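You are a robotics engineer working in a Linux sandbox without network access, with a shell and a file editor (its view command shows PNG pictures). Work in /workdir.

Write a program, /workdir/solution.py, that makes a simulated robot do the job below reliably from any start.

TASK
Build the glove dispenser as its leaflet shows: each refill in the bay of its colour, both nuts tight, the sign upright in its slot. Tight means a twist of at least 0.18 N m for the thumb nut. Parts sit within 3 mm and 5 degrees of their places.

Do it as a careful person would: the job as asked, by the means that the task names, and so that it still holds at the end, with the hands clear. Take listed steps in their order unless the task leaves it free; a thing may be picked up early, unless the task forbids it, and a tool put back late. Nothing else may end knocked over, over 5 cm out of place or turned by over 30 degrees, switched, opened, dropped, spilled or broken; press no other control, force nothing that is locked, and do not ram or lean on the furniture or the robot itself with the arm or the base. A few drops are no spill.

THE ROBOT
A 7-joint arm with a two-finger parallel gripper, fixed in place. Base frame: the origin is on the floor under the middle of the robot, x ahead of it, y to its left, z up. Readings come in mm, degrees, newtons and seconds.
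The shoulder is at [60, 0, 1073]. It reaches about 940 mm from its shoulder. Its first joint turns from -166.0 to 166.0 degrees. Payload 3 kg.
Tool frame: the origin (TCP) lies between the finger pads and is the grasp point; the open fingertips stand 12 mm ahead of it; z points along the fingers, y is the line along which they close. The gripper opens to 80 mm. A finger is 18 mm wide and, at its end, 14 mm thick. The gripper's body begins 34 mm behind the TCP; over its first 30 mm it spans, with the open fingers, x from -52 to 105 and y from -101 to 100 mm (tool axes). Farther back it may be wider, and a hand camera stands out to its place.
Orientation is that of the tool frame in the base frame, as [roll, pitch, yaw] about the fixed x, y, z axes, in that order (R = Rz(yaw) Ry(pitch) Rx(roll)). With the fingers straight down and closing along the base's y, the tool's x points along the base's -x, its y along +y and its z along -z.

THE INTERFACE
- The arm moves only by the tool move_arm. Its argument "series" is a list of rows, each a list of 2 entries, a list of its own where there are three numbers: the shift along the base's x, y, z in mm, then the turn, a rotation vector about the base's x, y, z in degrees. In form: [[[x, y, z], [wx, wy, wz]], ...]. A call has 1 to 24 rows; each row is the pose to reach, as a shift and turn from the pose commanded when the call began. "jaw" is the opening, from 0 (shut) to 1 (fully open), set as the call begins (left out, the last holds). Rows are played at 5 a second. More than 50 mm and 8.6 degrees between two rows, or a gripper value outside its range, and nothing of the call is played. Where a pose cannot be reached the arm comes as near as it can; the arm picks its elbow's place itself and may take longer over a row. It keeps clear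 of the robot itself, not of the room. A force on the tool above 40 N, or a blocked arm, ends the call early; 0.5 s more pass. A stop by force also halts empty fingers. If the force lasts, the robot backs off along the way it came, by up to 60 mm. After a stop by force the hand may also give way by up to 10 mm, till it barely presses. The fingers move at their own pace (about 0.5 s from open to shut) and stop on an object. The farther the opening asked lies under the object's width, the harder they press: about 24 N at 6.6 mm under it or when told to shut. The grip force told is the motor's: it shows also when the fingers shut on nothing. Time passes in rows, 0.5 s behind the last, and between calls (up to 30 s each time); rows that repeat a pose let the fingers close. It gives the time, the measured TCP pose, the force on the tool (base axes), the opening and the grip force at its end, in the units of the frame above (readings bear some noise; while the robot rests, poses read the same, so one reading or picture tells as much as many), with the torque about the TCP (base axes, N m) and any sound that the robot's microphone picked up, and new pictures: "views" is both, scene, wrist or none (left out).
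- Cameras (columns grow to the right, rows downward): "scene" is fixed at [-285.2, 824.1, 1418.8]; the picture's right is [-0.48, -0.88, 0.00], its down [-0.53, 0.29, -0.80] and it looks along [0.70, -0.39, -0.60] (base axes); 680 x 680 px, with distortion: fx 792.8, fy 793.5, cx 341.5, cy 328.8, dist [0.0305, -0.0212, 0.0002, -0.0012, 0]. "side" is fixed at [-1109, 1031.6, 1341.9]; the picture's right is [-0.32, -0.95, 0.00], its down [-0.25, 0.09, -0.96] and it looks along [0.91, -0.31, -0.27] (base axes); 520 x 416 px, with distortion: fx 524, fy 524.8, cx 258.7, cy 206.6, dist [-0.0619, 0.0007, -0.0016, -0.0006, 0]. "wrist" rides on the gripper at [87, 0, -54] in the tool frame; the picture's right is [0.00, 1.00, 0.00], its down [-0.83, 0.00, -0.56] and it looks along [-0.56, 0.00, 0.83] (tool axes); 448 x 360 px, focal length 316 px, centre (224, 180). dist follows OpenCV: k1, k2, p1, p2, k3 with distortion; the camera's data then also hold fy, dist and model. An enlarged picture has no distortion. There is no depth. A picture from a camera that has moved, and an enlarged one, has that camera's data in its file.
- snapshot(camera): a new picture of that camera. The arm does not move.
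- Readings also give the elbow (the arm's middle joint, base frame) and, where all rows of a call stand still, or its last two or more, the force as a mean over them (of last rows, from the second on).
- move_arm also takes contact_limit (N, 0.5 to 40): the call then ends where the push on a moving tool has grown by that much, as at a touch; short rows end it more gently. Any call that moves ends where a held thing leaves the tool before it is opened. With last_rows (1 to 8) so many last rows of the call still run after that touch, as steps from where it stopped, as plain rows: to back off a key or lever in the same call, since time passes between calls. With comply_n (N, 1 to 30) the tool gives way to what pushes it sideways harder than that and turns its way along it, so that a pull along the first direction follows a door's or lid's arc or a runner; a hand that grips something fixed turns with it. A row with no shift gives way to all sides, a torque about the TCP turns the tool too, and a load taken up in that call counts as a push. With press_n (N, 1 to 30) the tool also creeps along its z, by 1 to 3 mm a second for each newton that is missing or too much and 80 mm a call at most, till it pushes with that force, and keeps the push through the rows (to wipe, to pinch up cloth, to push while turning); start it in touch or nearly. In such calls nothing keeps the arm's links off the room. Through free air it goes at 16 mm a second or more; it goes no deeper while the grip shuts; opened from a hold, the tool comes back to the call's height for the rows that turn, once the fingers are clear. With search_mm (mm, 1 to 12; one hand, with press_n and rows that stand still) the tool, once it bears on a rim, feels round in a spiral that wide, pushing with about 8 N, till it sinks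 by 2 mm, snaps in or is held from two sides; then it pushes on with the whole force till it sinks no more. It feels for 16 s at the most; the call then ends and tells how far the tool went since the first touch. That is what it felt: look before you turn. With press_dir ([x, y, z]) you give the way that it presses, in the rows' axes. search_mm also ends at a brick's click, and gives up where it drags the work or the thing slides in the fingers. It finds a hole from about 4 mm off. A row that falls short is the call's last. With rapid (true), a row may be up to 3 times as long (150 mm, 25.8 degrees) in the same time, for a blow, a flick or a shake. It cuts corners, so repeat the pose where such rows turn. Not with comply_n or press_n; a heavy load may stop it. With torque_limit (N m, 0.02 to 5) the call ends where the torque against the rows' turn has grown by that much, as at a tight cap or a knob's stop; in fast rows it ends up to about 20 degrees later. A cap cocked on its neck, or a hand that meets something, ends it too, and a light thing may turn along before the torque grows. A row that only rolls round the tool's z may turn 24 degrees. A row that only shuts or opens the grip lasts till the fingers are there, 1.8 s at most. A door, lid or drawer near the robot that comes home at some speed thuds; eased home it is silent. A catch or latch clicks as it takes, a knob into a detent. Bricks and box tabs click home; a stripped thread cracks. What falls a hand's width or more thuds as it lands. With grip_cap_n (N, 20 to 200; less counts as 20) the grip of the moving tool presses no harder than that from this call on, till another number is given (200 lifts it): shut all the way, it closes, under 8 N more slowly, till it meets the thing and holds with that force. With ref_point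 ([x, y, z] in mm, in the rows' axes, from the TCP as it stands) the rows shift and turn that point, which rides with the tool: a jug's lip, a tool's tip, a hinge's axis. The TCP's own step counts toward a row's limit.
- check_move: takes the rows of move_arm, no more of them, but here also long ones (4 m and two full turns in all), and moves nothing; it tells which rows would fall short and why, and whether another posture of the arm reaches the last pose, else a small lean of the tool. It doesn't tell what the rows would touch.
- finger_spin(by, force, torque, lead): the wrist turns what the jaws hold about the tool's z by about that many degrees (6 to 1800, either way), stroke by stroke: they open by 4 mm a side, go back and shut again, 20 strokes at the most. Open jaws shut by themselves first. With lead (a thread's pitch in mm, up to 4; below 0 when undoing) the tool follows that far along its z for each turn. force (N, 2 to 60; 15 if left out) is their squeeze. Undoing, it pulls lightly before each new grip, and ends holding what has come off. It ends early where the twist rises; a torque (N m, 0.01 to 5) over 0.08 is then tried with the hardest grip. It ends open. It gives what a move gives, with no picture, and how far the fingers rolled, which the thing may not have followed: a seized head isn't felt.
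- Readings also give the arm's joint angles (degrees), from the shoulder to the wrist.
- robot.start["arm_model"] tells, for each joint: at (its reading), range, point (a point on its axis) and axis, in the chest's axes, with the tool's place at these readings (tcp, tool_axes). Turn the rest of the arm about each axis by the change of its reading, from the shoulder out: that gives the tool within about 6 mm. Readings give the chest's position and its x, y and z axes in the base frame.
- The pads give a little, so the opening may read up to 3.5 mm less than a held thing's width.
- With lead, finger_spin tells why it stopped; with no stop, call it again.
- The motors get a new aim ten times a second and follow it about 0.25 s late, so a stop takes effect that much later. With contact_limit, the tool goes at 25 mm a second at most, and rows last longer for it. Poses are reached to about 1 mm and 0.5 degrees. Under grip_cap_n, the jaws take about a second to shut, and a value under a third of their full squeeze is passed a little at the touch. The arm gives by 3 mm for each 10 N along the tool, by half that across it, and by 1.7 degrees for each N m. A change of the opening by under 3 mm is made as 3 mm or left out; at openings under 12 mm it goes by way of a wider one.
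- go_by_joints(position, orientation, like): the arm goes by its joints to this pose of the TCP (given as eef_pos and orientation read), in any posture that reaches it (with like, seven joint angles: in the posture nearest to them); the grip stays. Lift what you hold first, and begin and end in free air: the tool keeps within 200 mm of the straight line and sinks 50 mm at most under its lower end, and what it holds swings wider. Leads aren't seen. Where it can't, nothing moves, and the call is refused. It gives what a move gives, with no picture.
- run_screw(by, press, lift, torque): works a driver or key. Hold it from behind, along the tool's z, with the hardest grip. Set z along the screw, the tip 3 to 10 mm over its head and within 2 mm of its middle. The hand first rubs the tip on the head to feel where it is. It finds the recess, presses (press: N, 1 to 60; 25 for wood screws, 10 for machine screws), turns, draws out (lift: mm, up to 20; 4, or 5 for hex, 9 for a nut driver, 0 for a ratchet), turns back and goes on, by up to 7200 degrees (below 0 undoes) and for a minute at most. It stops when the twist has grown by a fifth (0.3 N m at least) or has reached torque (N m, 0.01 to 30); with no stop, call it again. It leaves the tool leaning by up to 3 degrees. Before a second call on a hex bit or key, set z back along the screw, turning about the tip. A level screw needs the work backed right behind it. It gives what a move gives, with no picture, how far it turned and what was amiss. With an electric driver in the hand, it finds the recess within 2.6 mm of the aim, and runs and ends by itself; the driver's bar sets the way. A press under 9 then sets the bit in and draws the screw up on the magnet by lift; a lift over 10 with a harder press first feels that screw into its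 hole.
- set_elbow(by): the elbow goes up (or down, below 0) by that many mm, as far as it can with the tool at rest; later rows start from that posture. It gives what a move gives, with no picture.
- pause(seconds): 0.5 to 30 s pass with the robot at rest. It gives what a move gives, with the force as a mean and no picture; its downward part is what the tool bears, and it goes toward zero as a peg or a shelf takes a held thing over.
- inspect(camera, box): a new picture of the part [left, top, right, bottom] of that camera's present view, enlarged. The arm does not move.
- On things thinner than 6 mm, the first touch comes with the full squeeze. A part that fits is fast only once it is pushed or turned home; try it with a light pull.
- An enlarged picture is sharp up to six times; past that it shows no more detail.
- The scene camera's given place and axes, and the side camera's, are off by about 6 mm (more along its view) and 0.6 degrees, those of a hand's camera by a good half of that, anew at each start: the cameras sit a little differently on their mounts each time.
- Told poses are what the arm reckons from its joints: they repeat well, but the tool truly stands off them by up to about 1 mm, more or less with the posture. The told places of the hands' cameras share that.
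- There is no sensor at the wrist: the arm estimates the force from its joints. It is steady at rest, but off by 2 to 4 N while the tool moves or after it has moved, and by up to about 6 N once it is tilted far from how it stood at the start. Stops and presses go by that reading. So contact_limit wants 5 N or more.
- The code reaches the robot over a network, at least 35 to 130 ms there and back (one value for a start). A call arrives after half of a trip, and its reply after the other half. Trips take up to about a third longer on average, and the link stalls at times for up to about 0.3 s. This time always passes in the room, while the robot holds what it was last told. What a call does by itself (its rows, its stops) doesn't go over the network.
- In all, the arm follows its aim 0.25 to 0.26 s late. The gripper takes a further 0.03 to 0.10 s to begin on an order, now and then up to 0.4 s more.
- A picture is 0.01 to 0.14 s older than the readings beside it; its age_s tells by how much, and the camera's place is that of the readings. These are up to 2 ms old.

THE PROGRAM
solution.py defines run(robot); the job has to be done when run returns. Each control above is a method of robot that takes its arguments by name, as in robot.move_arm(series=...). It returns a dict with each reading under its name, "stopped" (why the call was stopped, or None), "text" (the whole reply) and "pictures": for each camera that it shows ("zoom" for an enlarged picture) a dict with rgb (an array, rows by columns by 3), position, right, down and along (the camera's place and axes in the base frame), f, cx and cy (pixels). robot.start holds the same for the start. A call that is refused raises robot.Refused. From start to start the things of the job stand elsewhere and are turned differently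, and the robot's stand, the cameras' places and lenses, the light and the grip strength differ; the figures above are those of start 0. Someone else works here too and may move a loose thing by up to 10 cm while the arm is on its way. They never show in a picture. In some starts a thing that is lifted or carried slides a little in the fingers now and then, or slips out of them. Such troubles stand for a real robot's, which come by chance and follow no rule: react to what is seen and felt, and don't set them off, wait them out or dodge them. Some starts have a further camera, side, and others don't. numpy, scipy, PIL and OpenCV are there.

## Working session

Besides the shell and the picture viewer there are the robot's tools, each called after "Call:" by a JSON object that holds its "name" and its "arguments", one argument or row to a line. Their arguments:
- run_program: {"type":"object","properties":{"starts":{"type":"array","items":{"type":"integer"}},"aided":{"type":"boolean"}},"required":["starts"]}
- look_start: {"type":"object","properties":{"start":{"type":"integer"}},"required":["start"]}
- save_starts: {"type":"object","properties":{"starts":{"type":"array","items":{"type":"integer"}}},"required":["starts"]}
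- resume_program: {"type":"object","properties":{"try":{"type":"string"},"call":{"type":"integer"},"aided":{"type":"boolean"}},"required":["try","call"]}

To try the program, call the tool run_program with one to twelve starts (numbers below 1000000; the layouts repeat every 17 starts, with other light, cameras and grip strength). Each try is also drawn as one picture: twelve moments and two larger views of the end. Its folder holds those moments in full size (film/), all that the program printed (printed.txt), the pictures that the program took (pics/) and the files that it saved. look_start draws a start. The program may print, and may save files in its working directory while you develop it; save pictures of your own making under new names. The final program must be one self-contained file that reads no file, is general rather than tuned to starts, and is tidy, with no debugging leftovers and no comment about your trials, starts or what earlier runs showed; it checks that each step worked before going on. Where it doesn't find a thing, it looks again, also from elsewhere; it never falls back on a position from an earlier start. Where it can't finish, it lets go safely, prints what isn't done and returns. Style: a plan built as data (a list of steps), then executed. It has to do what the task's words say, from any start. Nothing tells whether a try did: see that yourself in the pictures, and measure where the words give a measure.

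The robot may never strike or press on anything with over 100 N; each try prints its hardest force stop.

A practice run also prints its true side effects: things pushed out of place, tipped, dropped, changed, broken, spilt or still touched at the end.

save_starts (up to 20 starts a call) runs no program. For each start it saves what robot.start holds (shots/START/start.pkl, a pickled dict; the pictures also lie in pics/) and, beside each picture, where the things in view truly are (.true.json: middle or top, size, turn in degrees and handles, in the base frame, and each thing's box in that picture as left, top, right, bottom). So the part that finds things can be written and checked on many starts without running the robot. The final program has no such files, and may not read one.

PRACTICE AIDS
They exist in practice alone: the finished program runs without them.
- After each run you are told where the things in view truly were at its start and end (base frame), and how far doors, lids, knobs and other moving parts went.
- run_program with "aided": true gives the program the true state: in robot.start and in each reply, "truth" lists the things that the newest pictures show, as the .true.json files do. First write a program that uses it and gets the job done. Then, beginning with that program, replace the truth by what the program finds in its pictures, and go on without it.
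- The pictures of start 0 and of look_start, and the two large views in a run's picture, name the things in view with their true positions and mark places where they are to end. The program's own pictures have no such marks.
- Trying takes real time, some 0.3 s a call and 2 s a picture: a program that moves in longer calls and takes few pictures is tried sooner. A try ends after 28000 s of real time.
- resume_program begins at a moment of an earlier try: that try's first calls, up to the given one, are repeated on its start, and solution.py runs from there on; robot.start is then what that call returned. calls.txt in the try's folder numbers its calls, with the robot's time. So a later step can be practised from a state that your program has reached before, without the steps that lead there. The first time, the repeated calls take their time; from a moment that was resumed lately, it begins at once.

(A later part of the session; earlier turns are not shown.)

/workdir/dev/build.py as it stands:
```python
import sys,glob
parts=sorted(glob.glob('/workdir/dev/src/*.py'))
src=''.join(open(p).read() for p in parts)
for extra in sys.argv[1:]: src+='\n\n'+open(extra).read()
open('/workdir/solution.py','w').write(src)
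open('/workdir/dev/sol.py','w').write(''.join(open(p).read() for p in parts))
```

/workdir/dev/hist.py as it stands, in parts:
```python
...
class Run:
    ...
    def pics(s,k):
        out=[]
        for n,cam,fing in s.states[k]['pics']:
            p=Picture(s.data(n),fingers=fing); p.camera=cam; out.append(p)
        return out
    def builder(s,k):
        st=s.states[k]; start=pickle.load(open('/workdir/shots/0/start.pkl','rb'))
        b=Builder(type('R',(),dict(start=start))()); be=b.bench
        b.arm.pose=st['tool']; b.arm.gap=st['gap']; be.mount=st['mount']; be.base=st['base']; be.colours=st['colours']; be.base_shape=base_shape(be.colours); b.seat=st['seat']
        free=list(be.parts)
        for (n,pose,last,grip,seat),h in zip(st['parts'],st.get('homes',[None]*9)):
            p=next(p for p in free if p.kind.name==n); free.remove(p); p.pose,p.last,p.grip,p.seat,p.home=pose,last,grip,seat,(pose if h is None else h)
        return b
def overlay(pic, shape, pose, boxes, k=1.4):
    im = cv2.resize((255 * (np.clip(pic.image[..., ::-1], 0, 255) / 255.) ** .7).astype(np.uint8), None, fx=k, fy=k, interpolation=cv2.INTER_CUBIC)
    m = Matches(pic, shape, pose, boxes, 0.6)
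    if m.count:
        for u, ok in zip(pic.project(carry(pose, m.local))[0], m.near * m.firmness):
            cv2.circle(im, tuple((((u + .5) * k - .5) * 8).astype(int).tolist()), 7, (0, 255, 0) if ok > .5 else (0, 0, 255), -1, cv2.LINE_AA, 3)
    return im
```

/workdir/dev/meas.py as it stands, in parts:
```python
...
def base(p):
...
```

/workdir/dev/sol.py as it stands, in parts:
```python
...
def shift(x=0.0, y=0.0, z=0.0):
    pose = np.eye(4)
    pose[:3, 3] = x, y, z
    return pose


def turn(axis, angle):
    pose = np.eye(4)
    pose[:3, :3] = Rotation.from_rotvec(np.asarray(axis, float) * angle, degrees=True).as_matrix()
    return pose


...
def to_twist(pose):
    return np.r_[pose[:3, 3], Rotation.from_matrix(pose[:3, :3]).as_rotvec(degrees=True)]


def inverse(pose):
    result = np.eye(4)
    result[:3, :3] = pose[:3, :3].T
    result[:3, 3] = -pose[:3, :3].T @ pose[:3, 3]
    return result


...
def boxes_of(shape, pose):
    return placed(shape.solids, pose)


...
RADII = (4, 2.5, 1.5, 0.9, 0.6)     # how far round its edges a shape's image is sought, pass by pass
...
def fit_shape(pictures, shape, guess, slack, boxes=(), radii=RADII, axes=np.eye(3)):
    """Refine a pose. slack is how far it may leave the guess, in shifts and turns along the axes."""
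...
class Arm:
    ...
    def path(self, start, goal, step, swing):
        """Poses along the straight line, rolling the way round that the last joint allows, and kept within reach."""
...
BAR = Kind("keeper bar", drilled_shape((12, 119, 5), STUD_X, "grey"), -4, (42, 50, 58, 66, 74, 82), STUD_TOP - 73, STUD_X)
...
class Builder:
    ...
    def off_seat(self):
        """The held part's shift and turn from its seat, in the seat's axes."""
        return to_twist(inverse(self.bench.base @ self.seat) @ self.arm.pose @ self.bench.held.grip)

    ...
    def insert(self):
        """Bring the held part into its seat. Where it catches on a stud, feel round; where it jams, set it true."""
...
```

```bash
cd /workdir; sed -n 1,330p dev/src/g_build.py
```

```text
# ---------------------------------------------------------------- handling the parts

TOUCH = 10      # the push, in N, that ends a part's way down
TWIST = 0.27    # the twist, in N m, that ends a nut's way down its thread
IN_PAD_PLANE = np.array([1, 0, 1, 0, 1, 0])
PITCHES = (0, 7, 14, 20, 26, -8, -16)
CARRY = 153     # how far over the plate a part's foot is carried
HOVER = 12      # how far over its entry a part is lined up
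UNFIT = 10      # the cost of a pose that the hand cannot take


@dataclass
class Grasp:
    tool: np.ndarray = None     # the tool's pose that takes the part
    grip: np.ndarray = None     # the part's pose in the tool's frame
    gap: float = None           # the opening on the way in
    seat: np.ndarray = None     # the part's place on the base, either way round
    cost: float = UNFIT


class Builder:
    """Takes parts, brings them to their seats and checks the outcome."""

    def __init__(self, robot):
        self.arm = Arm(robot)
        self.bench = Bench(self.arm, robot.start)
        self.seat = None        # the place on the base of the part in hand
        self.blocked = []       # the tool's poses that it could not come down to

    # taking

    def risk(self, tool, gap, obstacles):
        """Zero where the hand has room and reach to spare, UNFIT or more where it does not fit."""
        room = clearance(placed(body_boxes(), tool), obstacles)
        finger_room = clearance(placed(finger_boxes(gap), tool), obstacles)
        return (self.arm.strain(tool) + 4 * max(0, 1 - room / 14) ** 2 + max(0, 1 - finger_room / 5)
                + UNFIT * (room < 2 or finger_room < 0.5))

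    def seat_risk(self, kind, seat, grip, obstacles):
        viewing = self.viewing_pose(kind, seat, grip, kind.entry + HOVER)
        return (self.risk(self.bench.base @ seat @ inverse(grip), kind.width + 6, obstacles)
                + min(3, self.arm.strain(viewing) / 2))

    def setbacks(self, tool):
        """How often the fingers have met something on their way to about this pose."""
        return sum(apart(tool, other)[0] < 10 and abs(tool[:3, 1] @ other[:3, 1]) > 0.8 for other in self.blocked)

    def plan_grasp(self, part, seat):
        """The grasp that suits both the part's present place and its seat.

        The bar may be taken from one side with wide open fingers, but not so that one ends up behind the tray's rim.
        """
        kind, obstacles = part.kind, self.bench.boxes(without=part)
        inward = unit(difference(part.pose, self.bench.sign.home)[:3])
        spins = [turn(Z, angle) for angle in range(0, 360, 10 if kind.round else 180)]
        sides = (0, 6, -6, 12, -12, 18, -18) if kind is BAR else (0,)
        holds = [(0.4 * rank + abs(pitch) / 14,
                  hand_pose((0, offset, kind.shape.half[2] - kind.depth + abs(pitch) / 6), 90, pitch))
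                 for rank, offset in enumerate(kind.offsets) for pitch in ((0,) if kind.round else PITCHES)]
        ways = sorted(((3 / extra + abs(side) / 8, side, kind.width + extra + 2 * abs(side))
                       for side in sides for extra in (8, 12, 18)), key=first)
        best = Grasp()
        for awkward, hold in sorted(holds, key=first):
            cost, place = min(((awkward + self.seat_risk(kind, seat @ spin, inverse(hold), obstacles), seat @ spin)
                               for spin in spins), key=first)
            for (more, side, gap), spin in itertools.product(ways, spins):
                lying = part.stance @ spin
                if cost + more < best.cost and side * np.sign(lying[:3, 0] @ inward) >= -6:
                    tool = lying @ shift(side) @ hold
                    roll = abs(wrap(heading_of(tool) - heading_of(self.arm.pose)))
                    total = cost + more + self.risk(tool, gap, obstacles) + 1.5 * self.setbacks(tool) + roll / 450
                    if total < best.cost:
                        best = Grasp(tool, inverse(hold), gap, place, total)
        return best

    def surround(self, part, seat):
        """Set the open fingers round a part, with looks at it on the way. Gives the grasp."""
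        arm, bench, kind = self.arm, self.bench, part.kind
        above = None
        for _ in range(4):
            grasp = self.plan_grasp(part, seat)
            if grasp.tool is None:
                raise Trouble(f"no room to take the {kind.name}")
            if above is not None and np.all(np.array(apart(raised(grasp.tool, 60), above)) < (15, 11)):
                break
            above = raised(grasp.tool, 60)
            bench.travel(above)
            bench.see_loose(part)
        clear = kind.depth + FINGER_TIP + 8
        arm.move(raised(grasp.tool, clear), jaw=grasp.gap / OPENING, contact_limit=BUMP)
        hold = inverse(part.stance) @ grasp.tool
        bench.see_loose(part)
        grasp.tool = part.stance @ hold
        self.come_down(grasp.tool, clear, kind)
        return grasp

    def come_down(self, tool, distance, kind):
        """Lower the open fingers round a part, from a distance over the tool's pose."""
        start = backed_off(tool, distance)
        up = difference(tool, start)[:3] / distance
        self.arm.settle(start, start[:3, 3])
        if self.arm.slide(difference(self.arm.pose, tool)[:3] @ up, 5, up, contact_limit=7):
            self.blocked.append(tool)
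            raise Trouble(f"the fingers met something on their way round the {kind.name}")

    def take(self, part, grasp):
        """Shut the fingers that stand round a part, and lift it."""
        arm = self.arm
        arm.set_jaws(0)
        if not self.holds(part.kind, grasp.grip):
            self.blocked.append(grasp.tool)
            raise Trouble(f"the fingers missed the {part.kind.name}")
        part.grip = from_twist(to_twist(inverse(arm.pose) @ grasp.tool) * IN_PAD_PLANE) @ grasp.grip
        part.last, self.seat = arm.pose @ part.grip, grasp.seat
        if stop := arm.slide(25, 6):
            raise Trouble(stop)

    def holds(self, kind, grip):
        width = kind.across(grip)
        return max(width - 4, width / 2) < self.arm.gap < width + 1.5

    # standing a fallen part up

    def turning_costs(self, part, poses, holds):
        """What each hold costs with the part at each of the poses. The wrist had better not lean over the far side."""
        bench, kind, costs = self.bench, part.kind, []
        for pose in poses:
            own, outward = [(pose, kind.shape.half)], carry(turn(Z, self.arm.azimuth(pose[:3, 3])), X)
            floor = shift(*pose[:2, 3], min(lowest(own), bench.table + TRAY_FLOOR) - 10), np.array([400, 400, 10])
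            obstacles = bench.boxes(without=part) + own + [floor]
            for awkward, hold in itertools.chain(*holds):
                tool = pose @ hold
                risk = self.risk(tool, kind.opening(inverse(hold)), obstacles) if tool[2, 2] < -0.4 else UNFIT
                lean = 3 * (1 + tool[2, 2]) ** 2 + 8 * min(0, tool[:3, 2] @ outward) ** 2
                costs.append(risk + awkward + lean + 3 * self.setbacks(tool) if risk < UNFIT else np.inf)
        return np.reshape(costs, (len(poses), len(holds), len(holds[0])))

    def plan_turn(self, part):
        """A grasp of a fallen part and where to set it down: upright, or else on end or on its side for a next turn."""
        bench, kind, half = self.bench, part.kind, part.kind.shape.half
        homes = [level(other.home) @ turn(Z, angle) for other in bench.parts for angle in (0, 180)
                 if abs(other.kind.shape.half[1] - half[1]) < 5]
        holds = [[(abs(along) / 150 + (8 - depth) / 16,
                   turn(Y, roll) @ hand_pose((0, along, half[0 if roll % 180 else 2] - depth), heading, pitch))
                  for along in min(half[1] - 9, 50) * np.array([0, 0.5, -0.5, 1, -1]) for depth in (8, 1, -3)]
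                 for roll in (0, 90, 180, 270) for heading in (90, -90) for pitch in range(-60, 61, 15)]
        stages = [kind.flips] + [[turn(axis, 90), turn(axis, -90)] for axis in (X, Y) if half[0] < half[2]]
        rests, onward = [], np.zeros((0, len(holds), len(holds[0])))
        for ways in stages:
            poses = [kind.resting(home @ way, bench.table + TRAY_FLOOR) for home in homes for way in ways]
            poses = [pose for pose in poses if clearance([(pose, half)], bench.boxes(without=part)) > 6]
            costs = self.turning_costs(part, poses, holds)
            if ways is not stages[0]:
                costs += (costs + onward.min(0, initial=np.inf)).min((1, 2), keepdims=True) + UNFIT
            rests, onward = rests + poses, np.concatenate([onward, costs])
        totals = self.turning_costs(part, [part.pose], holds) + onward
        for cost, goal, way in sorted((costs.min(), *index) for index in np.ndindex(totals.shape[:2])
                                      for costs in [totals[index]] if costs.min() < np.inf)[:60]:
            hold, rest = holds[way][totals[goal, way].argmin()][1], rests[goal]
            tools = [part.pose @ hold, rest @ hold]
            over = [at_height(tool, bench.table + 260) for tool in tools]
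            if self.arm.reaches([over[0], tools[0], *over, tools[1]]):
                return Grasp(tools[0], inverse(hold), kind.opening(inverse(hold)), cost=cost), rest
        raise Trouble(f"no way to stand the {kind.name} up")

    def stand_up(self, part):
        """Take a fallen part, turn it and set it down at a cleared place."""
        grasp, rest = self.plan_turn(part)
        self.bench.travel(backed_off(grasp.tool, 55))
        self.bench.see_loose(part)
        grasp.tool = part.pose @ inverse(grasp.grip)
        self.arm.move(backed_off(grasp.tool, 45), jaw=grasp.gap / OPENING, contact_limit=BUMP)
        self.come_down(grasp.tool, 45, part.kind)
        self.take(part, grasp)
        self.set_down(rest)

    def topple(self, part):
        """Push the bar over that stands on its edge, to the side where there is room for it and for the hand."""
        arm, bench, half = self.arm, self.bench, part.kind.shape.half
        obstacles, pushes = bench.boxes(without=part), []
        inward = unit(difference(part.pose, bench.sign.home)[:3])
        for side, heading, along in itertools.product((0, 180), range(0, 360, 90), (0, 40, -40)):
            frame = shift(*part.pose[:3, 3]) @ turn(Z, bearing(part.pose[:3, 2]) + side)
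            tools = [frame @ hand_pose((x, along, half[0] + FINGER_TIP - 8), heading) for x in (-30, 6)]
            room = clearance([(frame @ shift(half[0] + half[2], 0, half[2] - half[0]), half)], obstacles)
            cost = sum(self.risk(tool, 0, obstacles) for tool in tools) + 3 * self.setbacks(tools[0])
            pushes.append((cost - min(room, 10) / 2 - frame[:3, 0] @ inward + abs(along) / 40, *tools))
        cost, start, end = min(pushes, key=first)
        if cost > UNFIT / 2:
            raise Trouble(f"no room to lay the {part.kind.name} flat")
        bench.travel(raised(start, 40))
        arm.set_jaws(0)
        self.come_down(start, 40, part.kind)
        arm.move(end, step=4, contact_limit=BUMP)
        arm.slide(30, 8)

    def tidy(self):
        """Find the loose parts, and stand up those that have fallen over."""
        for _ in range(5):
            self.bench.survey()
            fallen = [part for part in self.bench.parts if part.fallen]
            if not fallen:
                return
            part = max(fallen, key=lambda part: part.pose[2, 3])
            (self.topple if part.kind is BAR and abs(part.pose[2, 0]) > 0.9 else self.stand_up)(part)
            self.get_clear()
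            part.forget()
        raise Trouble("the parts do not stay upright")

    # bringing to the seat

    def see_load(self, pictures):
        """Bring the held part's pose in the fingers up to date. The sign shows edge-on, which hides how low it hangs."""
        bench, part, tool = self.bench, self.bench.held, self.arm.pose
        sinks = (0,) if part.kind is SIGN else (0, 6, -6)
        slack = (2, 1.5, 2, 0.5, 1.5, 0.01) if part.kind.round else (4, 1.5, max(sinks) / 2 + 0.05, 0.35, 4, 0.25)
        slips = sorted(itertools.product((0, 7, -7), sinks, (0, 6, -6, 12, -12)), key=np.linalg.norm)
        guesses = [tool @ shift(x, 0, z) @ turn(Y, pitch) @ part.grip for x, z, pitch in slips]
        fit = best_fit(pictures, part.kind.shape, guesses, slack, boxes_of(bench.base_shape, bench.base), 0.8,
                       (*RADII, 0.4), tool[:3, :3])
        if fit.support < 0.55 or not self.holds(part.kind, part.grip):
            raise BadGrip(f"the {part.kind.name} does not sit in the fingers as it should")
        part.grip, part.pose = inverse(tool) @ fit.pose, fit.pose

    def over_seat(self, height):
        """The tool's pose that holds the part at a height over its seat."""
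        return self.bench.base @ raised(self.seat, height) @ inverse(self.bench.held.grip)

    def off_seat(self):
        """The held part's shift and turn from its seat, in the seat's axes."""
        return to_twist(inverse(self.bench.base @ self.seat) @ self.arm.pose @ self.bench.held.grip)

    def entry_point(self, kind, seat, grip):
        """Where the part's end on the camera's side first meets the base."""
        return carry(self.bench.base @ raised(seat, kind.entry), kind.corner(grip))

    def viewing_pose(self, kind, seat, grip, height):
        """Over the seat, but held back or aside so that the camera sees the entry past the part."""
        base, entry = self.bench.base, self.entry_point(kind, seat, grip)
        tool = base @ raised(seat, height) @ inverse(grip)
        aside = shift(y=26 * np.sign((base[:3, 3] - entry) @ tool[:3, 1]) * {BAR: 1, SIGN: -1}.get(kind, 0))
        camera = tool @ self.bench.lens
        sight, forward = camera[:3, :3] @ [0, -0.46, 1], unit(tool[:3, 0] * [1, 1, 0])
        back = (camera[:3, 3] + sight * (entry[2] - camera[2, 3]) / sight[2] - entry) @ forward
        return shift(*(-np.clip(back, 0, {BAR: 0, NUT: 60}.get(kind, 25)) * forward)) @ tool @ aside

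    def sight(self, height, go):
        """Go to a height over the seat and look at the held part and the base. Gives the close-up of the entry."""
        arm, bench, part = self.arm, self.bench, self.bench.held
        kind, over = part.kind, self.over_seat(height)
        aside = difference(over, self.viewing_pose(kind, self.seat, part.grip, height))[:3]
        options = [shift(*(aside * share)) @ over for share in (1, 0.8, 0.6, 0.4, 0.2)]
        go(next((pose for pose in options if arm.strain(pose) < UNFIT), over))
        whole, entry, corner = bench.snap(), self.entry_point(kind, self.seat, part.grip), kind.corner(part.grip)
        if kind.round or kind is BAR:
            close, own = bench.zoom(whole, [entry], 45), bench.zoom(whole, [carry(part.pose, corner - kind.foot)], 70)
        else:
            close = own = bench.zoom(whole, [entry, carry(part.pose, corner)], 50)
        self.see_load([whole, own])
        bench.refit_base([whole, close])
        if self.risk(self.over_seat(4), kind.width, bench.boxes(without=part)) >= UNFIT:
            raise BadGrip(f"the hand cannot bring the {kind.name} home with this grip")
        return close

    def gauge(self):
        """Feel how low the sign hangs, by a light touch on the wall of its slot."""
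        arm, sign = self.arm, self.bench.held
        self.hover(self.over_seat(SLOT_TOP + 9) @ shift(y=4), SIGN.foot)
        if not arm.slide(-17, 1, contact_limit=6):
            raise Trouble("the sign misses the wall of its slot")
        sign.grip = shift(z=self.off_seat()[2] - SLOT_TOP + 1) @ sign.grip
        arm.slide(HOVER, 3)

    def line_up(self):
        """Bring the held part near its entry, by looks from two heights."""
        kind = self.bench.held.kind
        self.sight(CARRY - carry(self.seat, kind.foot)[2], self.bench.travel)
        if kind is SIGN:
            self.gauge()
        self.bench.refine_base(self.sight(kind.entry + HOVER, self.arm.move))

    def hover(self, goal, point):
        """Come down to a pose just over the entry, with the given point of the held part true to its place."""
        arm = self.arm
        arm.move(raised(goal, 5), step=15, swing=3)
        arm.slide(goal[2, 3] - arm.pose[2, 3], 4)
        arm.settle(goal, carry(goal @ self.bench.held.grip, point))

    def lower(self, push):
        """Lower the held part until it bears, slowly near its seat."""
        for end, step in ((6, 4), (-3, 1.5)):
            height = self.off_seat()[2]
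            if height > end + 2 and self.arm.slide(end - height, step, contact_limit=push):
                return

    def set_in(self):
        """Lower the held part squarely."""
        kind = self.bench.held.kind
        self.hover(self.over_seat(kind.entry + 4), kind.foot)
        if not self.arm.slide(-9, 2, contact_limit=TOUCH):
            self.lower(TOUCH)

    def tip_in(self):
        """Wiggle one corner of the held part between the walls, push it to their end, and bring the other end down."""
        part = self.bench.held
        corner, entry = part.kind.corner(part.grip), part.kind.entry
        end = np.sign(corner[1])

        def tipped(across, along, height, tilt=3.0):
            pose = shift(across, end * along, height) @ shift(*corner) @ turn(X, -end * tilt) @ shift(*-corner)
            return self.bench.base @ self.seat @ pose @ inverse(part.grip)

        start = tipped(0, -2.5, entry + 2)
        wiggle = [tipped(2 * np.sin(k * np.pi / 4), -2.5, entry + 2 - k / 4) for k in range(1, 25)]
        finish = [tipped(0, along, entry - 4) for along in (-1.5, -0.5, 0.5, 1.5, 2, 2)]
        finish += [tipped(0, 2, height) for height in np.linspace(entry - 5, 3, 6)]
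        finish += [tipped(0, 2 * share, 3, 3 * share) for share in (0.8, 0.6, 0.4, 0.2, 0)]
        self.hover(start, corner)
        for origin, poses in ((start, wiggle), (wiggle[-1], finish)):
            if self.arm.play([difference(origin, pose) for pose in poses], contact_limit=1.2 * TOUCH):
                return
        self.lower(TOUCH)

    def feel_round(self):
        self.arm.play([np.zeros(6)] * 5, press_n=10, search_mm=3, press_dir=[0, 0, -1])

    def straighten(self, height):
        """Set the held part true about the point where it has entered: a cheek's stud, or the middle of its foot."""
        arm, part = self.arm, self.bench.held
        pivot = part.kind.foot + Z * min(part.kind.entry - height, 2 * part.kind.shape.half[2]) / 2
```

```bash
cd /workdir; sed -n 331,560p dev/src/g_build.py; cat dev/src/h_plan.py
```

```text
        pivot = carry(part.grip, pivot + Y * STUD_Y * self.seat[1, 1] * (part.kind is CHEEK))
        goal = self.over_seat(height + 2)
        goal = shift(*(carry(arm.pose, pivot) - carry(goal, pivot))[:2]) @ goal
        arm.move(goal, step=3, swing=1)
        arm.settle(goal, carry(goal, pivot))

    def insert(self):
        """Bring the held part into its seat. Where it catches on a stud, feel round; where it jams, set it true."""
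        arm, bench, part = self.arm, self.bench, self.bench.held
        kind, jam = part.kind, np.inf
        if kind is SIGN or part.caught and not kind.drilled:
            self.tip_in()
        else:
            self.set_in()
        for _ in range(6):
            whole = bench.snap()
            self.see_load([whole, bench.zoom(whole, [arm.pose[:3, 3]], 70)] if kind.round else [whole])
            off = self.off_seat()
            aside, height, tilt = np.linalg.norm(off[:2]), off[2], abs(off[3]) * (not kind.round)
            highest = height + kind.mark * np.radians(tilt)
            if height > -3.5 and highest < (4.5 if kind.drilled else kind.entry - 5) and aside < 7:
                return
            entered = highest < kind.entry - 3
            if not kind.drilled or highest < 4.5 or tilt > 8 or not entered and (aside > 2.5 or tilt > 2):
                break
            if entered and height < jam - 2:
                jam = height
                self.straighten(height)
                self.lower(1.5 * TOUCH)
            else:
                self.feel_round()
        part.caught = True
        raise Trouble(f"the {kind.name} does not go into its place")

    def open_round(self, kind, width):
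        """Open in two steps, so that the fingers neither swing out against a neighbour nor flick the sign over."""
        arm = self.arm
        if kind is SIGN:
            arm.set_jaws(width + 3.5)
            arm.note(arm.ask("pause", seconds=1.5))
        else:
            arm.set_jaws(arm.gap - 1)
        arm.set_jaws(width + kind.leeway)

    def let_go(self):
        arm, part = self.arm, self.bench.held
        if arm.force[2] > 5:
            arm.slide(0.3 * (arm.force[2] - 3), 1)
        width = part.kind.across(part.grip)
        part.pose, part.grip = arm.pose @ part.grip, None
        self.open_round(part.kind, width)

    def set_down(self, pose):
        """Set the held part down at a pose away from its seat."""
        arm, part = self.arm, self.bench.held
        tool = pose @ inverse(part.grip)
        self.bench.travel(raised(tool, 25))
        arm.settle(raised(tool, 25), carry(pose, part.kind.foot) + Z * 25)
        arm.slide(-35, 2, contact_limit=TOUCH)
        if part.kind is SIGN and arm.pose[2, 3] > tool[2, 3] + 5:
            self.feel_round()
        self.let_go()

    def is_over(self, pose, seat):
        return np.linalg.norm(difference(pose, self.bench.base @ seat)[:2]) < 30

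    def fell_home(self, part, seat):
        """Whether a part that was lost over its seat sits in it."""
        with contextlib.suppress(BaseMoved):
            return self.is_over(part.last, seat) and self.bench.check_seat(part, seat)
        return False

    def fit(self, place):
        """Bring a part to the named place, and make sure that it sits there."""
        bench = self.bench
        kind, seat = places(bench.colours)[place]
        if not bench.held:
            loose = [part for part in bench.parts if part.kind is kind and part.seat is None]
            if any(part.pose is None and self.fell_home(part, seat) for part in loose):
                return
            self.tidy()
            part = min(loose, key=lambda part: self.plan_grasp(part, seat).cost - UNFIT * self.is_over(part.pose, seat))
            self.take(part, self.surround(part, seat))
        part = bench.held
        self.line_up()
        self.insert()
        self.let_go()
        if kind is NUT:
            bench.book(part, self.seat)
            return
        part.forget()
        self.arm.slide(40, 8)
        if not bench.check_seat(part, self.seat):
            raise Trouble(f"the {kind.name} does not sit in its place")

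    def steady(self, place):
        """The slot lets the sign lean. If it does, stand it upright between the nearly shut fingers."""
        arm, bench = self.arm, self.bench
        sign, seat = bench.sign, places(bench.colours)[place][1]
        for _ in range(4):
            if sign.seat is None:
                self.fit(place)
            if tilt_of(sign.seat) < 1.7:
                return
            sign.pose = bench.base @ level(sign.seat @ shift(*SIGN.foot)) @ shift(*-SIGN.foot)
            tool = self.plan_grasp(sign, seat).tool
            if tool is None:
                raise Trouble("no room to reach the sign")
            bench.travel(raised(tool, 40))
            self.come_down(tool, 40, SIGN)
            self.open_round(SIGN, SIGN.width)
            arm.slide(40, 8)
            if not bench.check_seat(sign, seat):
                raise Trouble("the sign does not sit in its place")
        raise Trouble("the sign does not stay upright")

    # the nuts

    def follow_nut(self, nut, home):
        """Keep the open fingers level with a nut on its stud. Gives the nut's height over its home."""
        arm, bench = self.arm, self.bench
        bench.see_loose(nut)
        point = carry(nut.pose, -NUT.foot - Z * NUT.depth)
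        if np.linalg.norm((point - arm.pose[:3, 3])[:2]) < 3.5:
            point[:2] = arm.pose[:2, 3]
        tool = hand_pose(point, heading_of(arm.pose))
        arm.move(tool, step=5)
        arm.settle(tool, point)
        height = (inverse(bench.base @ home) @ nut.pose)[2, 3]
        nut.seat = raised(home, height)
        return height

    def run_down(self, nut, distance):
        """Turn a nut on in strokes of half a turn, so far down its thread or until its twist rises."""
        arm, start = self.arm, self.arm.pose[2, 3]
        stroke = [np.r_[-Z * LEAD / 2, -Z * 180] * row / 22 for row in (*range(1, 23), 22)]
        for _ in range(int(np.ceil(2 * distance / LEAD))):
            arm.unwind()
            arm.set_jaws(0)
            stop = arm.play(stroke, torque_limit=TWIST)
            arm.set_jaws(NUT.width + NUT.leeway)
            if stop:
                break
        nut.pose = raised(nut.pose, arm.pose[2, 3] - start)

    def stands_fast(self):
        """Turn a nut on with the hardest grip. Once it stands fast, its facets ripple through the pads."""
        arm = self.arm
        arm.set_jaws(0)
        gaps = []
        for angle in (55, 7, 7, 7, 7, 7, 7, 7):
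            arm.move(spun(arm.pose, angle))
            gaps.append(arm.gap)
        arm.set_jaws(NUT.width + NUT.leeway)
        return np.diff(gaps).max() > 0.15 and np.diff(gaps).min() < -0.15

    def tighten(self, place):
        """Spin the nut at the named place down its stud until it takes the full twist."""
        arm, bench = self.arm, self.bench
        home = raised(places(bench.colours)[place][1], -THREAD)
        nut = next(part for part in bench.parts if part.seat is not None and apart(part.seat, home)[0] < 12)
        if apart(arm.pose, nut.pose)[0] > 20:
            self.surround(nut, nut.seat)
        arm.set_jaws(NUT.width + NUT.leeway)
        for _ in range(10):
            arm.unwind()
            height = self.follow_nut(nut, home)
            if height < 2 and self.stands_fast():
                break
            self.run_down(nut, np.clip(height + 1, 0.5, 4))
        else:
            raise Trouble("the thumb nut does not come tight")
        arm.slide(40, 8)
        if not bench.check_seat(nut, home):
            raise Trouble("the thumb nut does not sit in its place")

    # the other steps

    def find(self, thing):
        {"base": self.bench.find_base, "parts": self.bench.survey}[thing]()

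    def calibrate(self, _):
        self.bench.calibrate()

    def check(self, _):
        self.bench.check_all()

    def withdraw(self, _):
        self.bench.travel(self.bench.park)

    def get_clear(self):
        """Take stock of what the fingers hold, and rise over everything."""
        arm, bench, part = self.arm, self.bench, self.bench.held
        arm.rest()
        if part and not self.holds(part.kind, part.grip):
            part.pose, part.grip = arm.pose @ part.grip, None
        if not bench.held and arm.reply["finger_force"] > 5:
            arm.set_jaws(arm.gap + 12)
        arm.slide(max(5, bench.safe_height(arm.pose) - arm.pose[2, 3]), 8)

    def put_back(self):
        """Set the held part down where it was taken from."""
        self.set_down(self.bench.held.last)
        self.get_clear()

    def recover(self, trouble):
        """Make ready for another attempt at a step."""
        arm, bench = self.arm, self.bench
        self.get_clear()
        if bench.held and (isinstance(trouble, BadGrip) or self.seat is None):
            self.put_back()
        if not bench.held:
            for part in bench.parts:
                if part.seat is None:
                    part.forget()
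        if bench.base is not None and isinstance(trouble, BaseMoved):
            bench.follow_base()

    def give_up(self):
        """Put down what is held and get the hand out of the way."""
        for _ in range(ATTEMPTS):
            with contextlib.suppress(Trouble):
                self.get_clear()
                if self.bench.held:
                    self.put_back()
                return


# ---------------------------------------------------------------- the plan

ATTEMPTS = 8


@dataclass(frozen=True)
class Step:
    action: str     # a method of Builder
    thing: str

    def __str__(self):
        return f"{self.action} the {self.thing}"


PLAN = [
    Step("find", "base"),
    Step("calibrate", "hand camera"),
    Step("find", "parts"),
    Step("fit", "left cheek"),
    Step("fit", "right cheek"),
    Step("fit", "blue refill"),
    Step("fit", "green refill"),
    Step("fit", "orange refill"),
    Step("fit", "keeper bar"),
    Step("fit", "left thumb nut"),
    Step("tighten", "left thumb nut"),
    Step("fit", "right thumb nut"),
    Step("tighten", "right thumb nut"),
    Step("fit", "sign"),
    Step("steady", "sign"),
    Step("check", "dispenser"),
    Step("withdraw", "hand"),
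]


def carry_out(builder, step):
    """Attempt a step until it works. Gives the last trouble if it never does, or else None."""
    trouble = None
    for _ in range(ATTEMPTS):
        try:
            if trouble:
                builder.recover(trouble)
            getattr(builder, step.action)(step.thing)
            return None
        except Trouble as new:
            trouble = new
    return trouble


def run(robot):
    builder = Builder(robot)
    for number, step in enumerate(PLAN):
        if trouble := carry_out(builder, step):
            builder.give_up()
            print(f"Could not {step}: {trouble}.")
            print("Not done:", "; ".join(map(str, PLAN[number:])))
            return
    print("The dispenser is built.")
```

```bash
cd /workdir; cat dev/hist.py; cat dev/dbg.py; ls runs/035_start8 | head -30; ls runs/035_start8/pics | wc -l
```

```text
import sys,glob,json,re,pickle; sys.path.insert(0,'/workdir/dev')
import sol
from sol import *
np.set_printoptions(precision=2,suppress=True,linewidth=200)
class Run:
    def __init__(s,name):
        s.dir=f'/workdir/runs/{name}'; s.states=pickle.load(open(s.dir+'/states.pkl','rb'))
        calls=[int(l.split()[0]) for l in open(s.dir+'/calls.txt') if 'snapshot' in l or 'inspect' in l]
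        files=sorted((f for f in glob.glob(s.dir+'/pics/*.png') if '/000_' not in f),key=lambda f:int(f.split('/')[-1].split('_')[0]))
        s.files=dict(zip(calls,files)); s.log=open(s.dir+'/printed.txt').read().splitlines()
        s.info={}; cur=''; phase=''; true={}
        for l in s.log:
            if l.startswith('> fit '): cur=l[6:]
            if l.startswith('> '): phase=l[2:].split()[0]
            m=re.match(r'\s+TRUE (.*?) \[(.*?)\] (\S+) (\S+)',l)
            if m: true[m[1]]=(np.array(m[2].split(','),float),float(m[3]),float(m[4]))
            m=re.match(r' FIT(\d+) ',l)
            if m: s.info[int(m[1])]=dict(cur=cur,phase=phase,true=dict(true),line=l)
    def data(s,n):
        f=s.files[n]; d=json.load(open(f[:-3]+'json')); d['rgb']=cv2.imread(f)[...,::-1].copy(); return d
    def pics(s,k):
        out=[]
        for n,cam,fing in s.states[k]['pics']:
            p=Picture(s.data(n),fingers=fing); p.camera=cam; out.append(p)
        return out
    def builder(s,k):
        st=s.states[k]; start=pickle.load(open('/workdir/shots/0/start.pkl','rb'))
        b=Builder(type('R',(),dict(start=start))()); be=b.bench
        b.arm.pose=st['tool']; b.arm.gap=st['gap']; be.mount=st['mount']; be.base=st['base']; be.colours=st['colours']; be.base_shape=base_shape(be.colours); b.seat=st['seat']
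        free=list(be.parts)
        for (n,pose,last,grip,seat),h in zip(st['parts'],st.get('homes',[None]*9)):
            p=next(p for p in free if p.kind.name==n); free.remove(p); p.pose,p.last,p.grip,p.seat,p.home=pose,last,grip,seat,(pose if h is None else h)
        return b
def overlay(pic, shape, pose, boxes, k=1.4):
    im = cv2.resize((255 * (np.clip(pic.image[..., ::-1], 0, 255) / 255.) ** .7).astype(np.uint8), None, fx=k, fy=k, interpolation=cv2.INTER_CUBIC)
    m = Matches(pic, shape, pose, boxes, 0.6)
    if m.count:
        for u, ok in zip(pic.project(carry(pose, m.local))[0], m.near * m.firmness):
            cv2.circle(im, tuple((((u + .5) * k - .5) * 8).astype(int).tolist()), 7, (0, 255, 0) if ok > .5 else (0, 0, 255), -1, cv2.LINE_AA, 3)
    return im
import sys, pickle, traceback, time as _time
np.set_printoptions(precision=2, suppress=True, linewidth=220)
LOG = []; STATES = {}; CUR = {}
class Spy:
    def __init__(self, robot):
        self._r = robot; self.start = robot.start; self.Refused = robot.Refused; self.n = 0; self.truth = {}; CUR["spy"] = self
    def __getattr__(self, name):
        def call(**kw):
            r = getattr(self._r, name)(**kw); self.n += 1
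            if name == "check_move": print(f"  #{self.n} CHECK {len(kw['series'])}", r["text"].split("truth")[0][:130].replace("\n", " "))
            if r.get("truth"): CUR["truth"] = r["truth"]
            for t in r.get("truth") or []:
                if not all(k in t for k in ("centre", "yaw", "tilt")): continue
                old = self.truth.setdefault(t["name"], [])
                if not any(np.linalg.norm(np.subtract(t["centre"], o["centre"])) < 1.9 and abs(wrap(t["yaw"] - o["yaw"])) < 1.9 and abs(t["tilt"] - o["tilt"]) < 1.9 for o in old):
                    old.append(t); print("   TRUE", t["name"], t["centre"], t["yaw"], t["tilt"])
            if "eef_pos" in r and name not in ("snapshot", "inspect"):
                o = {k: (round(float(v), 2) if isinstance(v, float) else v) for k, v in kw.items() if k != "series"}
                s = kw.get("series")
                print(f"  #{self.n} t{r['time_s']:.0f} {name[:6]} {len(s) if s else ''} {s[-1] if s else ''} {o or ''} -> {r['eef_pos']} F{r['contact_force']} g{r['finger_gap']}/{r['finger_force']} q{[round(q) for q in r['joint angles']]} {r['stopped'] or ''}")
                if r["stopped"] or name not in ("move_arm", "pause") or "sound" in r["text"] or "hear" in r["text"]: print("     TEXT", " | ".join(l for l in r["text"].splitlines() if not l.startswith(("time_s", "eef_pos", "orient", "contact_f", "finger_g", "finger_f", "joint", "elbow", "chest", "truth"))))
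            return r
        return call
_fit_shape = fit_shape
def overlay(pic, shape, pose, boxes):
    k = 1.4
    im = cv2.resize((255 * (np.clip(pic.image[..., ::-1], 0, 255) / 255.) ** .7).astype(np.uint8), None, fx=k, fy=k, interpolation=cv2.INTER_CUBIC)
    m = Matches(pic, shape, pose, boxes, 0.6)
    if m.count:
        for u, ok in zip(pic.project(carry(pose, m.local))[0], m.near * m.firmness):
            cv2.circle(im, tuple((((u + .5) * k - .5) * 8).astype(int).tolist()), 7, (0, 255, 0) if ok > .5 else (0, 0, 255), -1, cv2.LINE_AA, 3)
    return im
def fit_shape(pictures, shape, guess, slack, boxes=(), *a, **kw):
    f = _fit_shape(pictures, shape, guess, slack, boxes, *a, **kw); CUR["fits"] = CUR.get("fits", 0) + 1
    who = sys._getframe(1).f_code.co_name
    if who in ("refine_base",): show(f, who, 1, pictures, shape, guess, boxes)
    return f
def show(f, who, tries, pictures, shape, guess, boxes):
    n = len(LOG); LOG.append(0)
    print(f" FIT{n} {who} x{tries} sup {f.support:.2f} col {f.colour:.2f} seen {f.seen:.2f} moved {to_twist(inverse(guess) @ f.pose)} at {f.pose[:3, 3]} yaw {bearing(f.pose[:3, 0]):.2f} pics {[getattr(p, 'n', None) for p in pictures]}")
    if who != "spot_fallen" or f.support > 0.55: cv2.imwrite(f"fit{n:03d}.jpg", np.hstack([overlay(p, shape, f.pose, boxes) for p in pictures]))
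    be = CUR["builder"].bench
    STATES[n] = dict(who=who, pics=[(getattr(p, "n", None), p.camera, p.fingers) for p in pictures], tool=be.arm.pose, gap=be.arm.gap, mount=be.mount, base=be.base, colours=be.colours, seat=CUR["builder"].seat,
                     parts=[(p.kind.name, p.pose, p.last, p.grip, p.seat) for p in be.parts], homes=[p.home for p in be.parts], guess=guess, result=f.pose, truth=CUR.get('truth'))
_best_fit = best_fit
def best_fit(pictures, shape, guesses, slack, boxes, *a, **kw):
    CUR["fits"] = 0
    f = _best_fit(pictures, shape, guesses, slack, boxes, *a, **kw)
    who = sys._getframe(1).f_code.co_name
    if who == "spot_part": return f
    show(f, "spot_fallen" if who == "<listcomp>" else who, CUR["fits"] - 1, pictures, shape, guesses[0], boxes)
    return f
_picture = Bench.picture
def _numbered(self, data):
    p = _picture(self, data); p.n = CUR["spy"].n; return p
Bench.picture = _numbered
_init = Builder.__init__
def _binit(self, robot):
    _init(self, robot); CUR["builder"] = self
Builder.__init__ = _binit
def _trace(cls, name):
    fn = getattr(cls, name)
    def w(self, *a, **k):
        if name not in ("plan_grasp", "off_seat", "spot_base", "pose_at_seat"): print(f"> {name}", *[x if isinstance(x, str) else x.name if isinstance(x, Kind) else x.kind.name for x in a if isinstance(x, (Kind, Part, str))])
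        try:
            r = fn(self, *a, **k)
        except Trouble as e:
            if not hasattr(e, "told"): print(f"! {name}: {type(e).__name__} {e}"); e.told = 1
            raise
        if name == "plan_grasp": print(f" GRASP {a[0].kind.name} cost {r.cost:.2f}", "" if r.tool is None else f"gap {r.gap} grip {to_twist(inverse(r.grip))[:3]} pitch {np.degrees(np.arccos(min(1,-r.tool[2,2]))):.0f} posture {np.array(self.arm.posture(r.tool))} {np.array(self.arm.posture(self.bench.base @ r.seat @ inverse(r.grip)))}")
        if name == "spot_fallen": print(" FALLEN", None if a[0].pose is None else (a[0].pose[:3, 3], a[0].pose[2, :3]))
        if name == "plan_turn": print(f" TURN cost {r[0].cost:.2f} gap {r[0].gap} at {inverse(r[0].grip)[:3, 3]} tool z {r[0].tool[:3, 2]} x {r[0].tool[:3, 0]} then z {(r[1] @ inverse(r[0].grip))[:3, 2]} rest {r[1][:3, 3]} up {r[1][2, :3]}")
        if name == "off_seat": print(" OFF", r)
        if name == "spot_base": print(" SPOT", r and (round(r.support, 2), round(r.seen, 2), r.pose[:3, 3], round(bearing(r.pose[:3, 0]), 2)))
        if name == "pose_at_seat": print(" SEAT", a[0].kind.name, None if r is None else to_twist(inverse(self.base @ a[1]) @ r))
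        if name in ("follow_nut", "stands_fast"): print(" HEIGHT", name, r)
        if name == "confirm": print(" CONFIRM", None if a[0].pose is None else a[0].pose[:3, 3])
        if name == "calibrate" and cls is Bench: print(" MOUNT", to_twist(self.mount), "BASE", self.base[:3, 3], bearing(self.base[:3, 0]))
        if name == "survey": print(" PARTS", [(p.kind.name, None if p.pose is None else np.round(p.pose[:3, 3], 1).tolist()) for p in self.parts if p.seat is None])
        return r
    setattr(cls, name, w)
for _n in "spot_fallen find_base follow_base calibrate confirm spot_base pose_at_seat check_seat check_all survey".split(): _trace(Bench, _n)
for _n in "plan_turn stand_up topple set_down plan_grasp surround take line_up tip_in feel_round straighten insert off_seat let_go put_back steady gauge fit follow_nut run_down stands_fast tighten withdraw recover give_up".split(): _trace(Builder, _n)
_run = run
def run(robot):
    print("wall", _time.strftime("%H:%M:%S"))
    try:
        _run(Spy(robot))
    except Exception:
        print(traceback.format_exc()[-700:])
    pickle.dump(STATES, open("states.pkl", "wb"))
    print("cpu", _time.process_time(), "wall", _time.strftime("%H:%M:%S")); print(("\u200b" * 1) + " " * 2600)
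calls.txt
film
film.png
fit000.jpg
fit001.jpg
fit002.jpg
fit003.jpg
fit004.jpg
fit005.jpg
fit006.jpg
fit007.jpg
fit008.jpg
fit009.jpg
fit010.jpg
fit011.jpg
fit012.jpg
fit013.jpg
fit014.jpg
fit018.jpg
fit019.jpg
fit022.jpg
fit023.jpg
fit026.jpg
fit027.jpg
fit028.jpg
fit029.jpg
fit030.jpg
fit031.jpg
fit032.jpg
fit033.jpg
354
```

View /workdir/runs/035_start8/fit101.jpg

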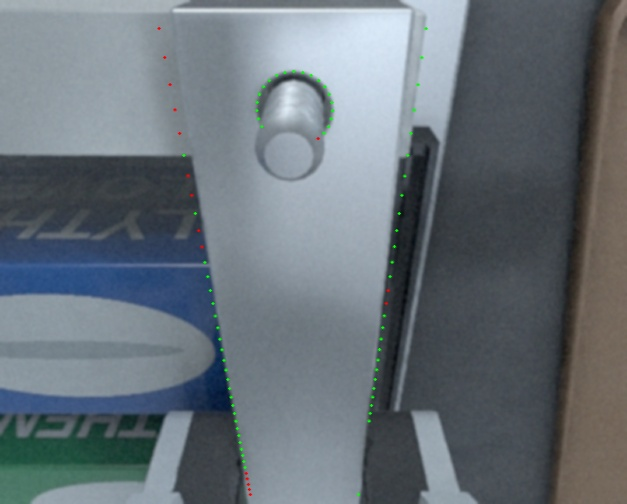

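```bash
cd /workdir; grep -n "FIT9[5-9]\|FIT10[0-8]\|OFF\|TRUE keeper\|TRUE bar\|^! " runs/035_start8/printed.txt | awk -F: '$1>700' | cut -c1-220 | head -60; cat > /tmp/d1.py <<'EOF'
import sys; sys.path.insert(0,'/workdir/dev')
from hist import *
r=Run('035_start8')
for k in (101,107):
    st=r.states[k]; pics=r.pics(k); b=r.builder(k); be=b.bench; part=be.held; tool=st['tool']
    print(k,'off before',b.off_seat())
    slack=(4,1.5,3.05,0.35,4,0.25)
    slips = sorted(itertools.product((0, 7, -7), (0,6,-6), (0, 6, -6, 12, -12)), key=np.linalg.norm)
    boxes=boxes_of(be.base_shape,be.base)
    f=fit_shape(pics,BAR.shape,tool@part.grip,slack,boxes,(1.5,.9,.6,.4),tool[:3,:3])
    print('narrow',round(f.support,2),round(f.seen,2),to_twist(inverse(be.base@b.seat)@f.pose))
    ims=[overlay(pics[0],BAR.shape,tool@part.grip,boxes),overlay(pics[0],BAR.shape,f.pose,boxes)]
    for x,z,p in slips[:14]:
        f=fit_shape(pics,BAR.shape,tool@shift(x,0,z)@turn(Y,p)@part.grip,slack,boxes,(*RADII,0.4),tool[:3,:3])
        print((x,z,p),round(f.support,2),round(f.seen,2),to_twist(inverse(be.base@b.seat)@f.pose))
    cv2.imwrite(f'/workdir/v/d{k}.png',np.hstack(ims))
EOF
python dev/build.py >/dev/null; python /tmp/d1.py
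```

```text
724:   TRUE keeper bar [651.0, 264.0, 754.0] 41.0 0
727:   TRUE keeper bar [651.0, 264.0, 909.0] 41.0 0
729:   TRUE keeper bar [500.0, 426.0, 905.0] 32.0 7
731:   TRUE keeper bar [499.0, 425.0, 885.0] 32.0 7
733:   TRUE keeper bar [495.0, 427.0, 810.0] 28.0 0
736:! fit: Trouble injected drop
790: FIT95 see_loose x1 sup 0.95 col 1.00 seen 0.45 moved [-0.28 -0.18 -0.58  0.12 -0.   -0.11] at [495.97 428.13 810.04] yaw 117.73 pics [536]
801:   TRUE keeper bar [495.0, 427.0, 834.0] 28.0 0
804:   TRUE keeper bar [494.0, 427.0, 890.0] 28.0 0
806:   TRUE keeper bar [467.0, 454.0, 890.0] 29.0 0
810: FIT96 see_load x1 sup 0.95 col 1.00 seen 0.37 moved [ 0.64 -0.6  -0.39 -0.17 -0.01 -0.03] at [468.82 455.18 889.3 ] yaw 118.87 pics [551, 553]
811: FIT97 refit_base x1 sup 0.82 col 1.00 seen 0.23 moved [ 0.02  0.01 -0.17  0.    0.03  0.16] at [476.89 438.19 731.42] yaw 29.33 pics [551, 552]
812:   TRUE keeper bar [467.0, 453.0, 845.0] 29.0 0
815: FIT98 see_load x1 sup 0.88 col 1.00 seen 0.37 moved [ 0.37  0.22 -0.15  0.23 -0.01 -0.04] at [467.84 453.91 844.87] yaw 119.33 pics [556, 558]
816: FIT99 refit_base x1 sup 0.81 col 1.00 seen 0.18 moved [ 0.38  0.1   0.09  0.03  0.01 -0.  ] at [477.18 438.47 731.51] yaw 29.33 pics [556, 557]
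817: FIT100 refine_base x1 sup 0.81 col 0.50 seen 0.05 moved [ 0.   -0.04  0.06 -0.    0.   -0.  ] at [477.2  438.43 731.57] yaw 29.33 pics [557]
819:   TRUE keeper bar [455.0, 476.0, 844.0] 30.0 0
821:   TRUE keeper bar [455.0, 476.0, 838.0] 30.0 0
828:   TRUE keeper bar [455.0, 475.0, 829.0] 29.0 0
830: OFF [-0.15  0.14 18.84  0.16  0.1   0.01]
831:   TRUE keeper bar [454.0, 476.0, 816.0] 29.0 0
833: OFF [0.75 0.12 5.64 0.16 0.1  0.11]
834:   TRUE keeper bar [455.0, 476.0, 810.0] 29.0 0
837: FIT101 see_load x4 sup 0.82 col 1.00 seen 0.32 moved [-0.24  2.03 -4.17  4.37  0.02 -0.03] at [454.46 476.19 805.22] yaw 119.30 pics [570]
838: OFF [-0.04  1.46 -4.29  4.33  0.12 -0.03]
839:! insert: Trouble the keeper bar does not go into its place
842:   TRUE keeper bar [455.0, 475.0, 900.0] 29.0 0
846:   TRUE keeper bar [455.0, 475.0, 904.0] 29.0 0
848:   TRUE keeper bar [469.0, 454.0, 907.0] 29.0 4
850:   TRUE keeper bar [469.0, 454.0, 894.0] 29.0 4
853: FIT102 see_load x1 sup 0.92 col 1.00 seen 0.37 moved [-0.25 -1.8   3.06 -3.6  -0.03  0.01] at [470.53 455.22 892.64] yaw 119.40 pics [577, 579]
854: FIT103 refit_base x1 sup 0.84 col 1.00 seen 0.20 moved [-0.17 -0.4  -0.09  0.03  0.03 -0.04] at [477.25 438.   731.47] yaw 29.29 pics [577, 578]
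856:   TRUE keeper bar [467.0, 453.0, 847.0] 29.0 1
859: FIT104 see_load x1 sup 0.87 col 1.00 seen 0.37 moved [ 0.17  0.02  0.82 -0.5  -0.01  0.03] at [468.11 454.56 845.78] yaw 119.34 pics [583, 585]
860: FIT105 refit_base x1 sup 0.85 col 1.00 seen 0.18 moved [ 0.15  0.53 -0.11  0.01  0.02  0.06] at [477.12 438.53 731.36] yaw 29.35 pics [583, 584]
861: FIT106 refine_base x1 sup 0.90 col 0.50 seen 0.05 moved [ 0.   -0.04  0.07 -0.    0.   -0.  ] at [477.14 438.5  731.43] yaw 29.35 pics [584]
869: OFF [ 0.07  0.09 19.22  0.08  0.03 -0.02]
871: OFF [-0.59  0.09  5.92  0.08  0.03 -0.02]
874: FIT107 see_load x45 sup 0.79 col 1.00 seen 0.32 moved [-0.21  1.81 -4.26  3.94  0.03 -0.1 ] at [455.04 476.3  805.09] yaw 119.24 pics [595]
875: OFF [-0.26  0.94 -4.32  3.72  0.06 -0.12]
876:! insert: Trouble the keeper bar does not go into its place
886: FIT108 see_load x1 sup 0.91 col 1.00 seen 0.37 moved [ 0.18 -1.61  3.   -2.99 -0.03  0.07] at [470.03 455.21 892.66] yaw 119.31 pics [602, 604]
897: OFF [ 0.02  0.58 19.48 -0.13 -0.04  0.02]
899: OFF [ 0.14  0.36  5.98 -0.13 -0.04  0.02]
904: OFF [ 0.33  0.27  2.91 -1.78 -0.04  0.06]
906:   TRUE keeper bar [454.0, 476.0, 813.0] 29.0 1
911: OFF [ 0.41  0.24  5.04 -0.08 -0.14  0.06]
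912: OFF [ 0.41  0.24  5.04 -0.08 -0.14  0.06]
916: OFF [ 0.2   0.75  5.   -3.14 -0.14  0.07]
924:   TRUE keeper bar [451.0, 472.0, 810.0] 30.0 0
928: OFF [-1.98 12.64 -6.41  6.06  1.07  0.01]
938: OFF [-1.77 12.46 -3.89 -0.04 -0.04 -0.1 ]
939: OFF [-1.77 12.46 -3.89 -0.04 -0.04 -0.1 ]
942: OFF [-2.15 20.09 -2.5   3.16 -0.04 -0.11]
943:! insert: Trouble the keeper bar does not go into its place
946:   TRUE keeper bar [448.0, 472.0, 896.0] 29.0 0
950:   TRUE keeper bar [448.0, 472.0, 900.0] 29.0 0
952:   TRUE keeper bar [480.0, 461.0, 902.0] 30.0 3
954:   TRUE keeper bar [479.0, 462.0, 893.0] 30.0 3
959:   TRUE keeper bar [475.0, 457.0, 850.0] 31.0 2
101 off before [ 0.2  -0.57 -0.11 -0.04  0.1   0.01]
narrow 0.7 0.34 [ 0.18 -0.78 -0.83 -0.61  0.11 -0.04]
(0, 0, 0) 0.78 0.35 [-0.27 -0.65 -0.3  -0.32  0.09  0.09]
(0, 0, 6) 0.75 0.35 [-0.23 -0.33 -2.29  1.47  0.11 -0.02]
(0, 0, -6) 0.79 0.35 [-0.21 -0.87  5.82 -4.18  0.1   0.03]
(0, 6, 0) 0.82 0.32 [-0.04  1.46 -4.29  4.33  0.12 -0.03]
(0, -6, 0) 0.66 0.34 [-0.14 -0.88  5.26 -4.04  0.1   0.02]
(7, 0, 0) 0.55 0.34 [-0.13  6.1  -0.02 -0.03  0.11  0.01]
(-7, 0, 0) 0.53 0.37 [-0.34 -5.25 -0.86  0.02  0.09  0.09]
(0, 6, 6) 0.58 0.37 [-0.11  1.19 -9.85  6.67  0.11  0.01]
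(0, 6, -6) 0.67 0.36 [ 0.04 -1.04  2.25 -3.05  0.1  -0.01]
(0, -6, 6) 0.55 0.35 [ 0.79  1.97  1.24  6.24  0.12 -0.01]
(0, -6, -6) 0.64 0.34 [-0.18 -0.69  9.83 -6.94  0.1   0.04]
(7, 0, 6) 0.55 0.36 [-0.22  5.98 -2.6   1.82  0.11 -0.03]
(7, 0, -6) 0.51 0.33 [-0.15  5.34  4.85 -3.65  0.1   0.02]
(7, 6, 0) 0.54 0.36 [-0.21  5.9  -2.09  1.4   0.11 -0.03]
107 off before [-0.05 -0.86 -0.05 -0.22  0.03 -0.02]
narrow 0.61 0.39 [ 0.06 -1.32  2.46 -3.3   0.02 -0.04]
(0, 0, 0) 0.66 0.38 [-0.47 -1.32  4.13 -4.41  0.03  0.02]
(0, 0, 6) 0.69 0.35 [-0.23 -0.43 -2.69  1.84  0.03  0.01]
(0, 0, -6) 0.62 0.34 [-0.22 -1.16  6.43 -5.32  0.02 -0.04]
(0, 6, 0) 0.79 0.32 [-0.26  0.94 -4.32  3.72  0.06 -0.12]
(0, -6, 0) 0.69 0.35 [-0.23 -1.07  5.33 -3.8   0.02 -0.02]
(7, 0, 0) 0.57 0.34 [-0.13  5.51 -0.02 -0.05  0.03 -0.01]
(-7, 0, 0) 0.59 0.38 [-0.33 -4.37 -0.87  1.2   0.02  0.11]
(0, 6, 6) 0.6 0.38 [-0.56  0.12 -9.98  4.88  0.03  0.01]
(0, 6, -6) 0.73 0.38 [ 0.08 -1.36  3.21 -3.89  0.02 -0.02]
(0, -6, 6) 0.51 0.33 [ 0.68  1.1   1.19  4.65  0.04 -0.03]
(0, -6, -6) 0.65 0.33 [-0.06 -0.93 10.04 -7.18  0.02 -0.02]
(7, 0, 6) 0.56 0.34 [-0.21  5.77 -2.25  1.44  0.03 -0.04]
(7, 0, -6) 0.52 0.32 [-0.16  4.84  4.96 -3.76  0.02  0.  ]
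(7, 6, 0) 0.52 0.34 [-0.22  5.71 -1.96  1.2   0.03 -0.05]
```

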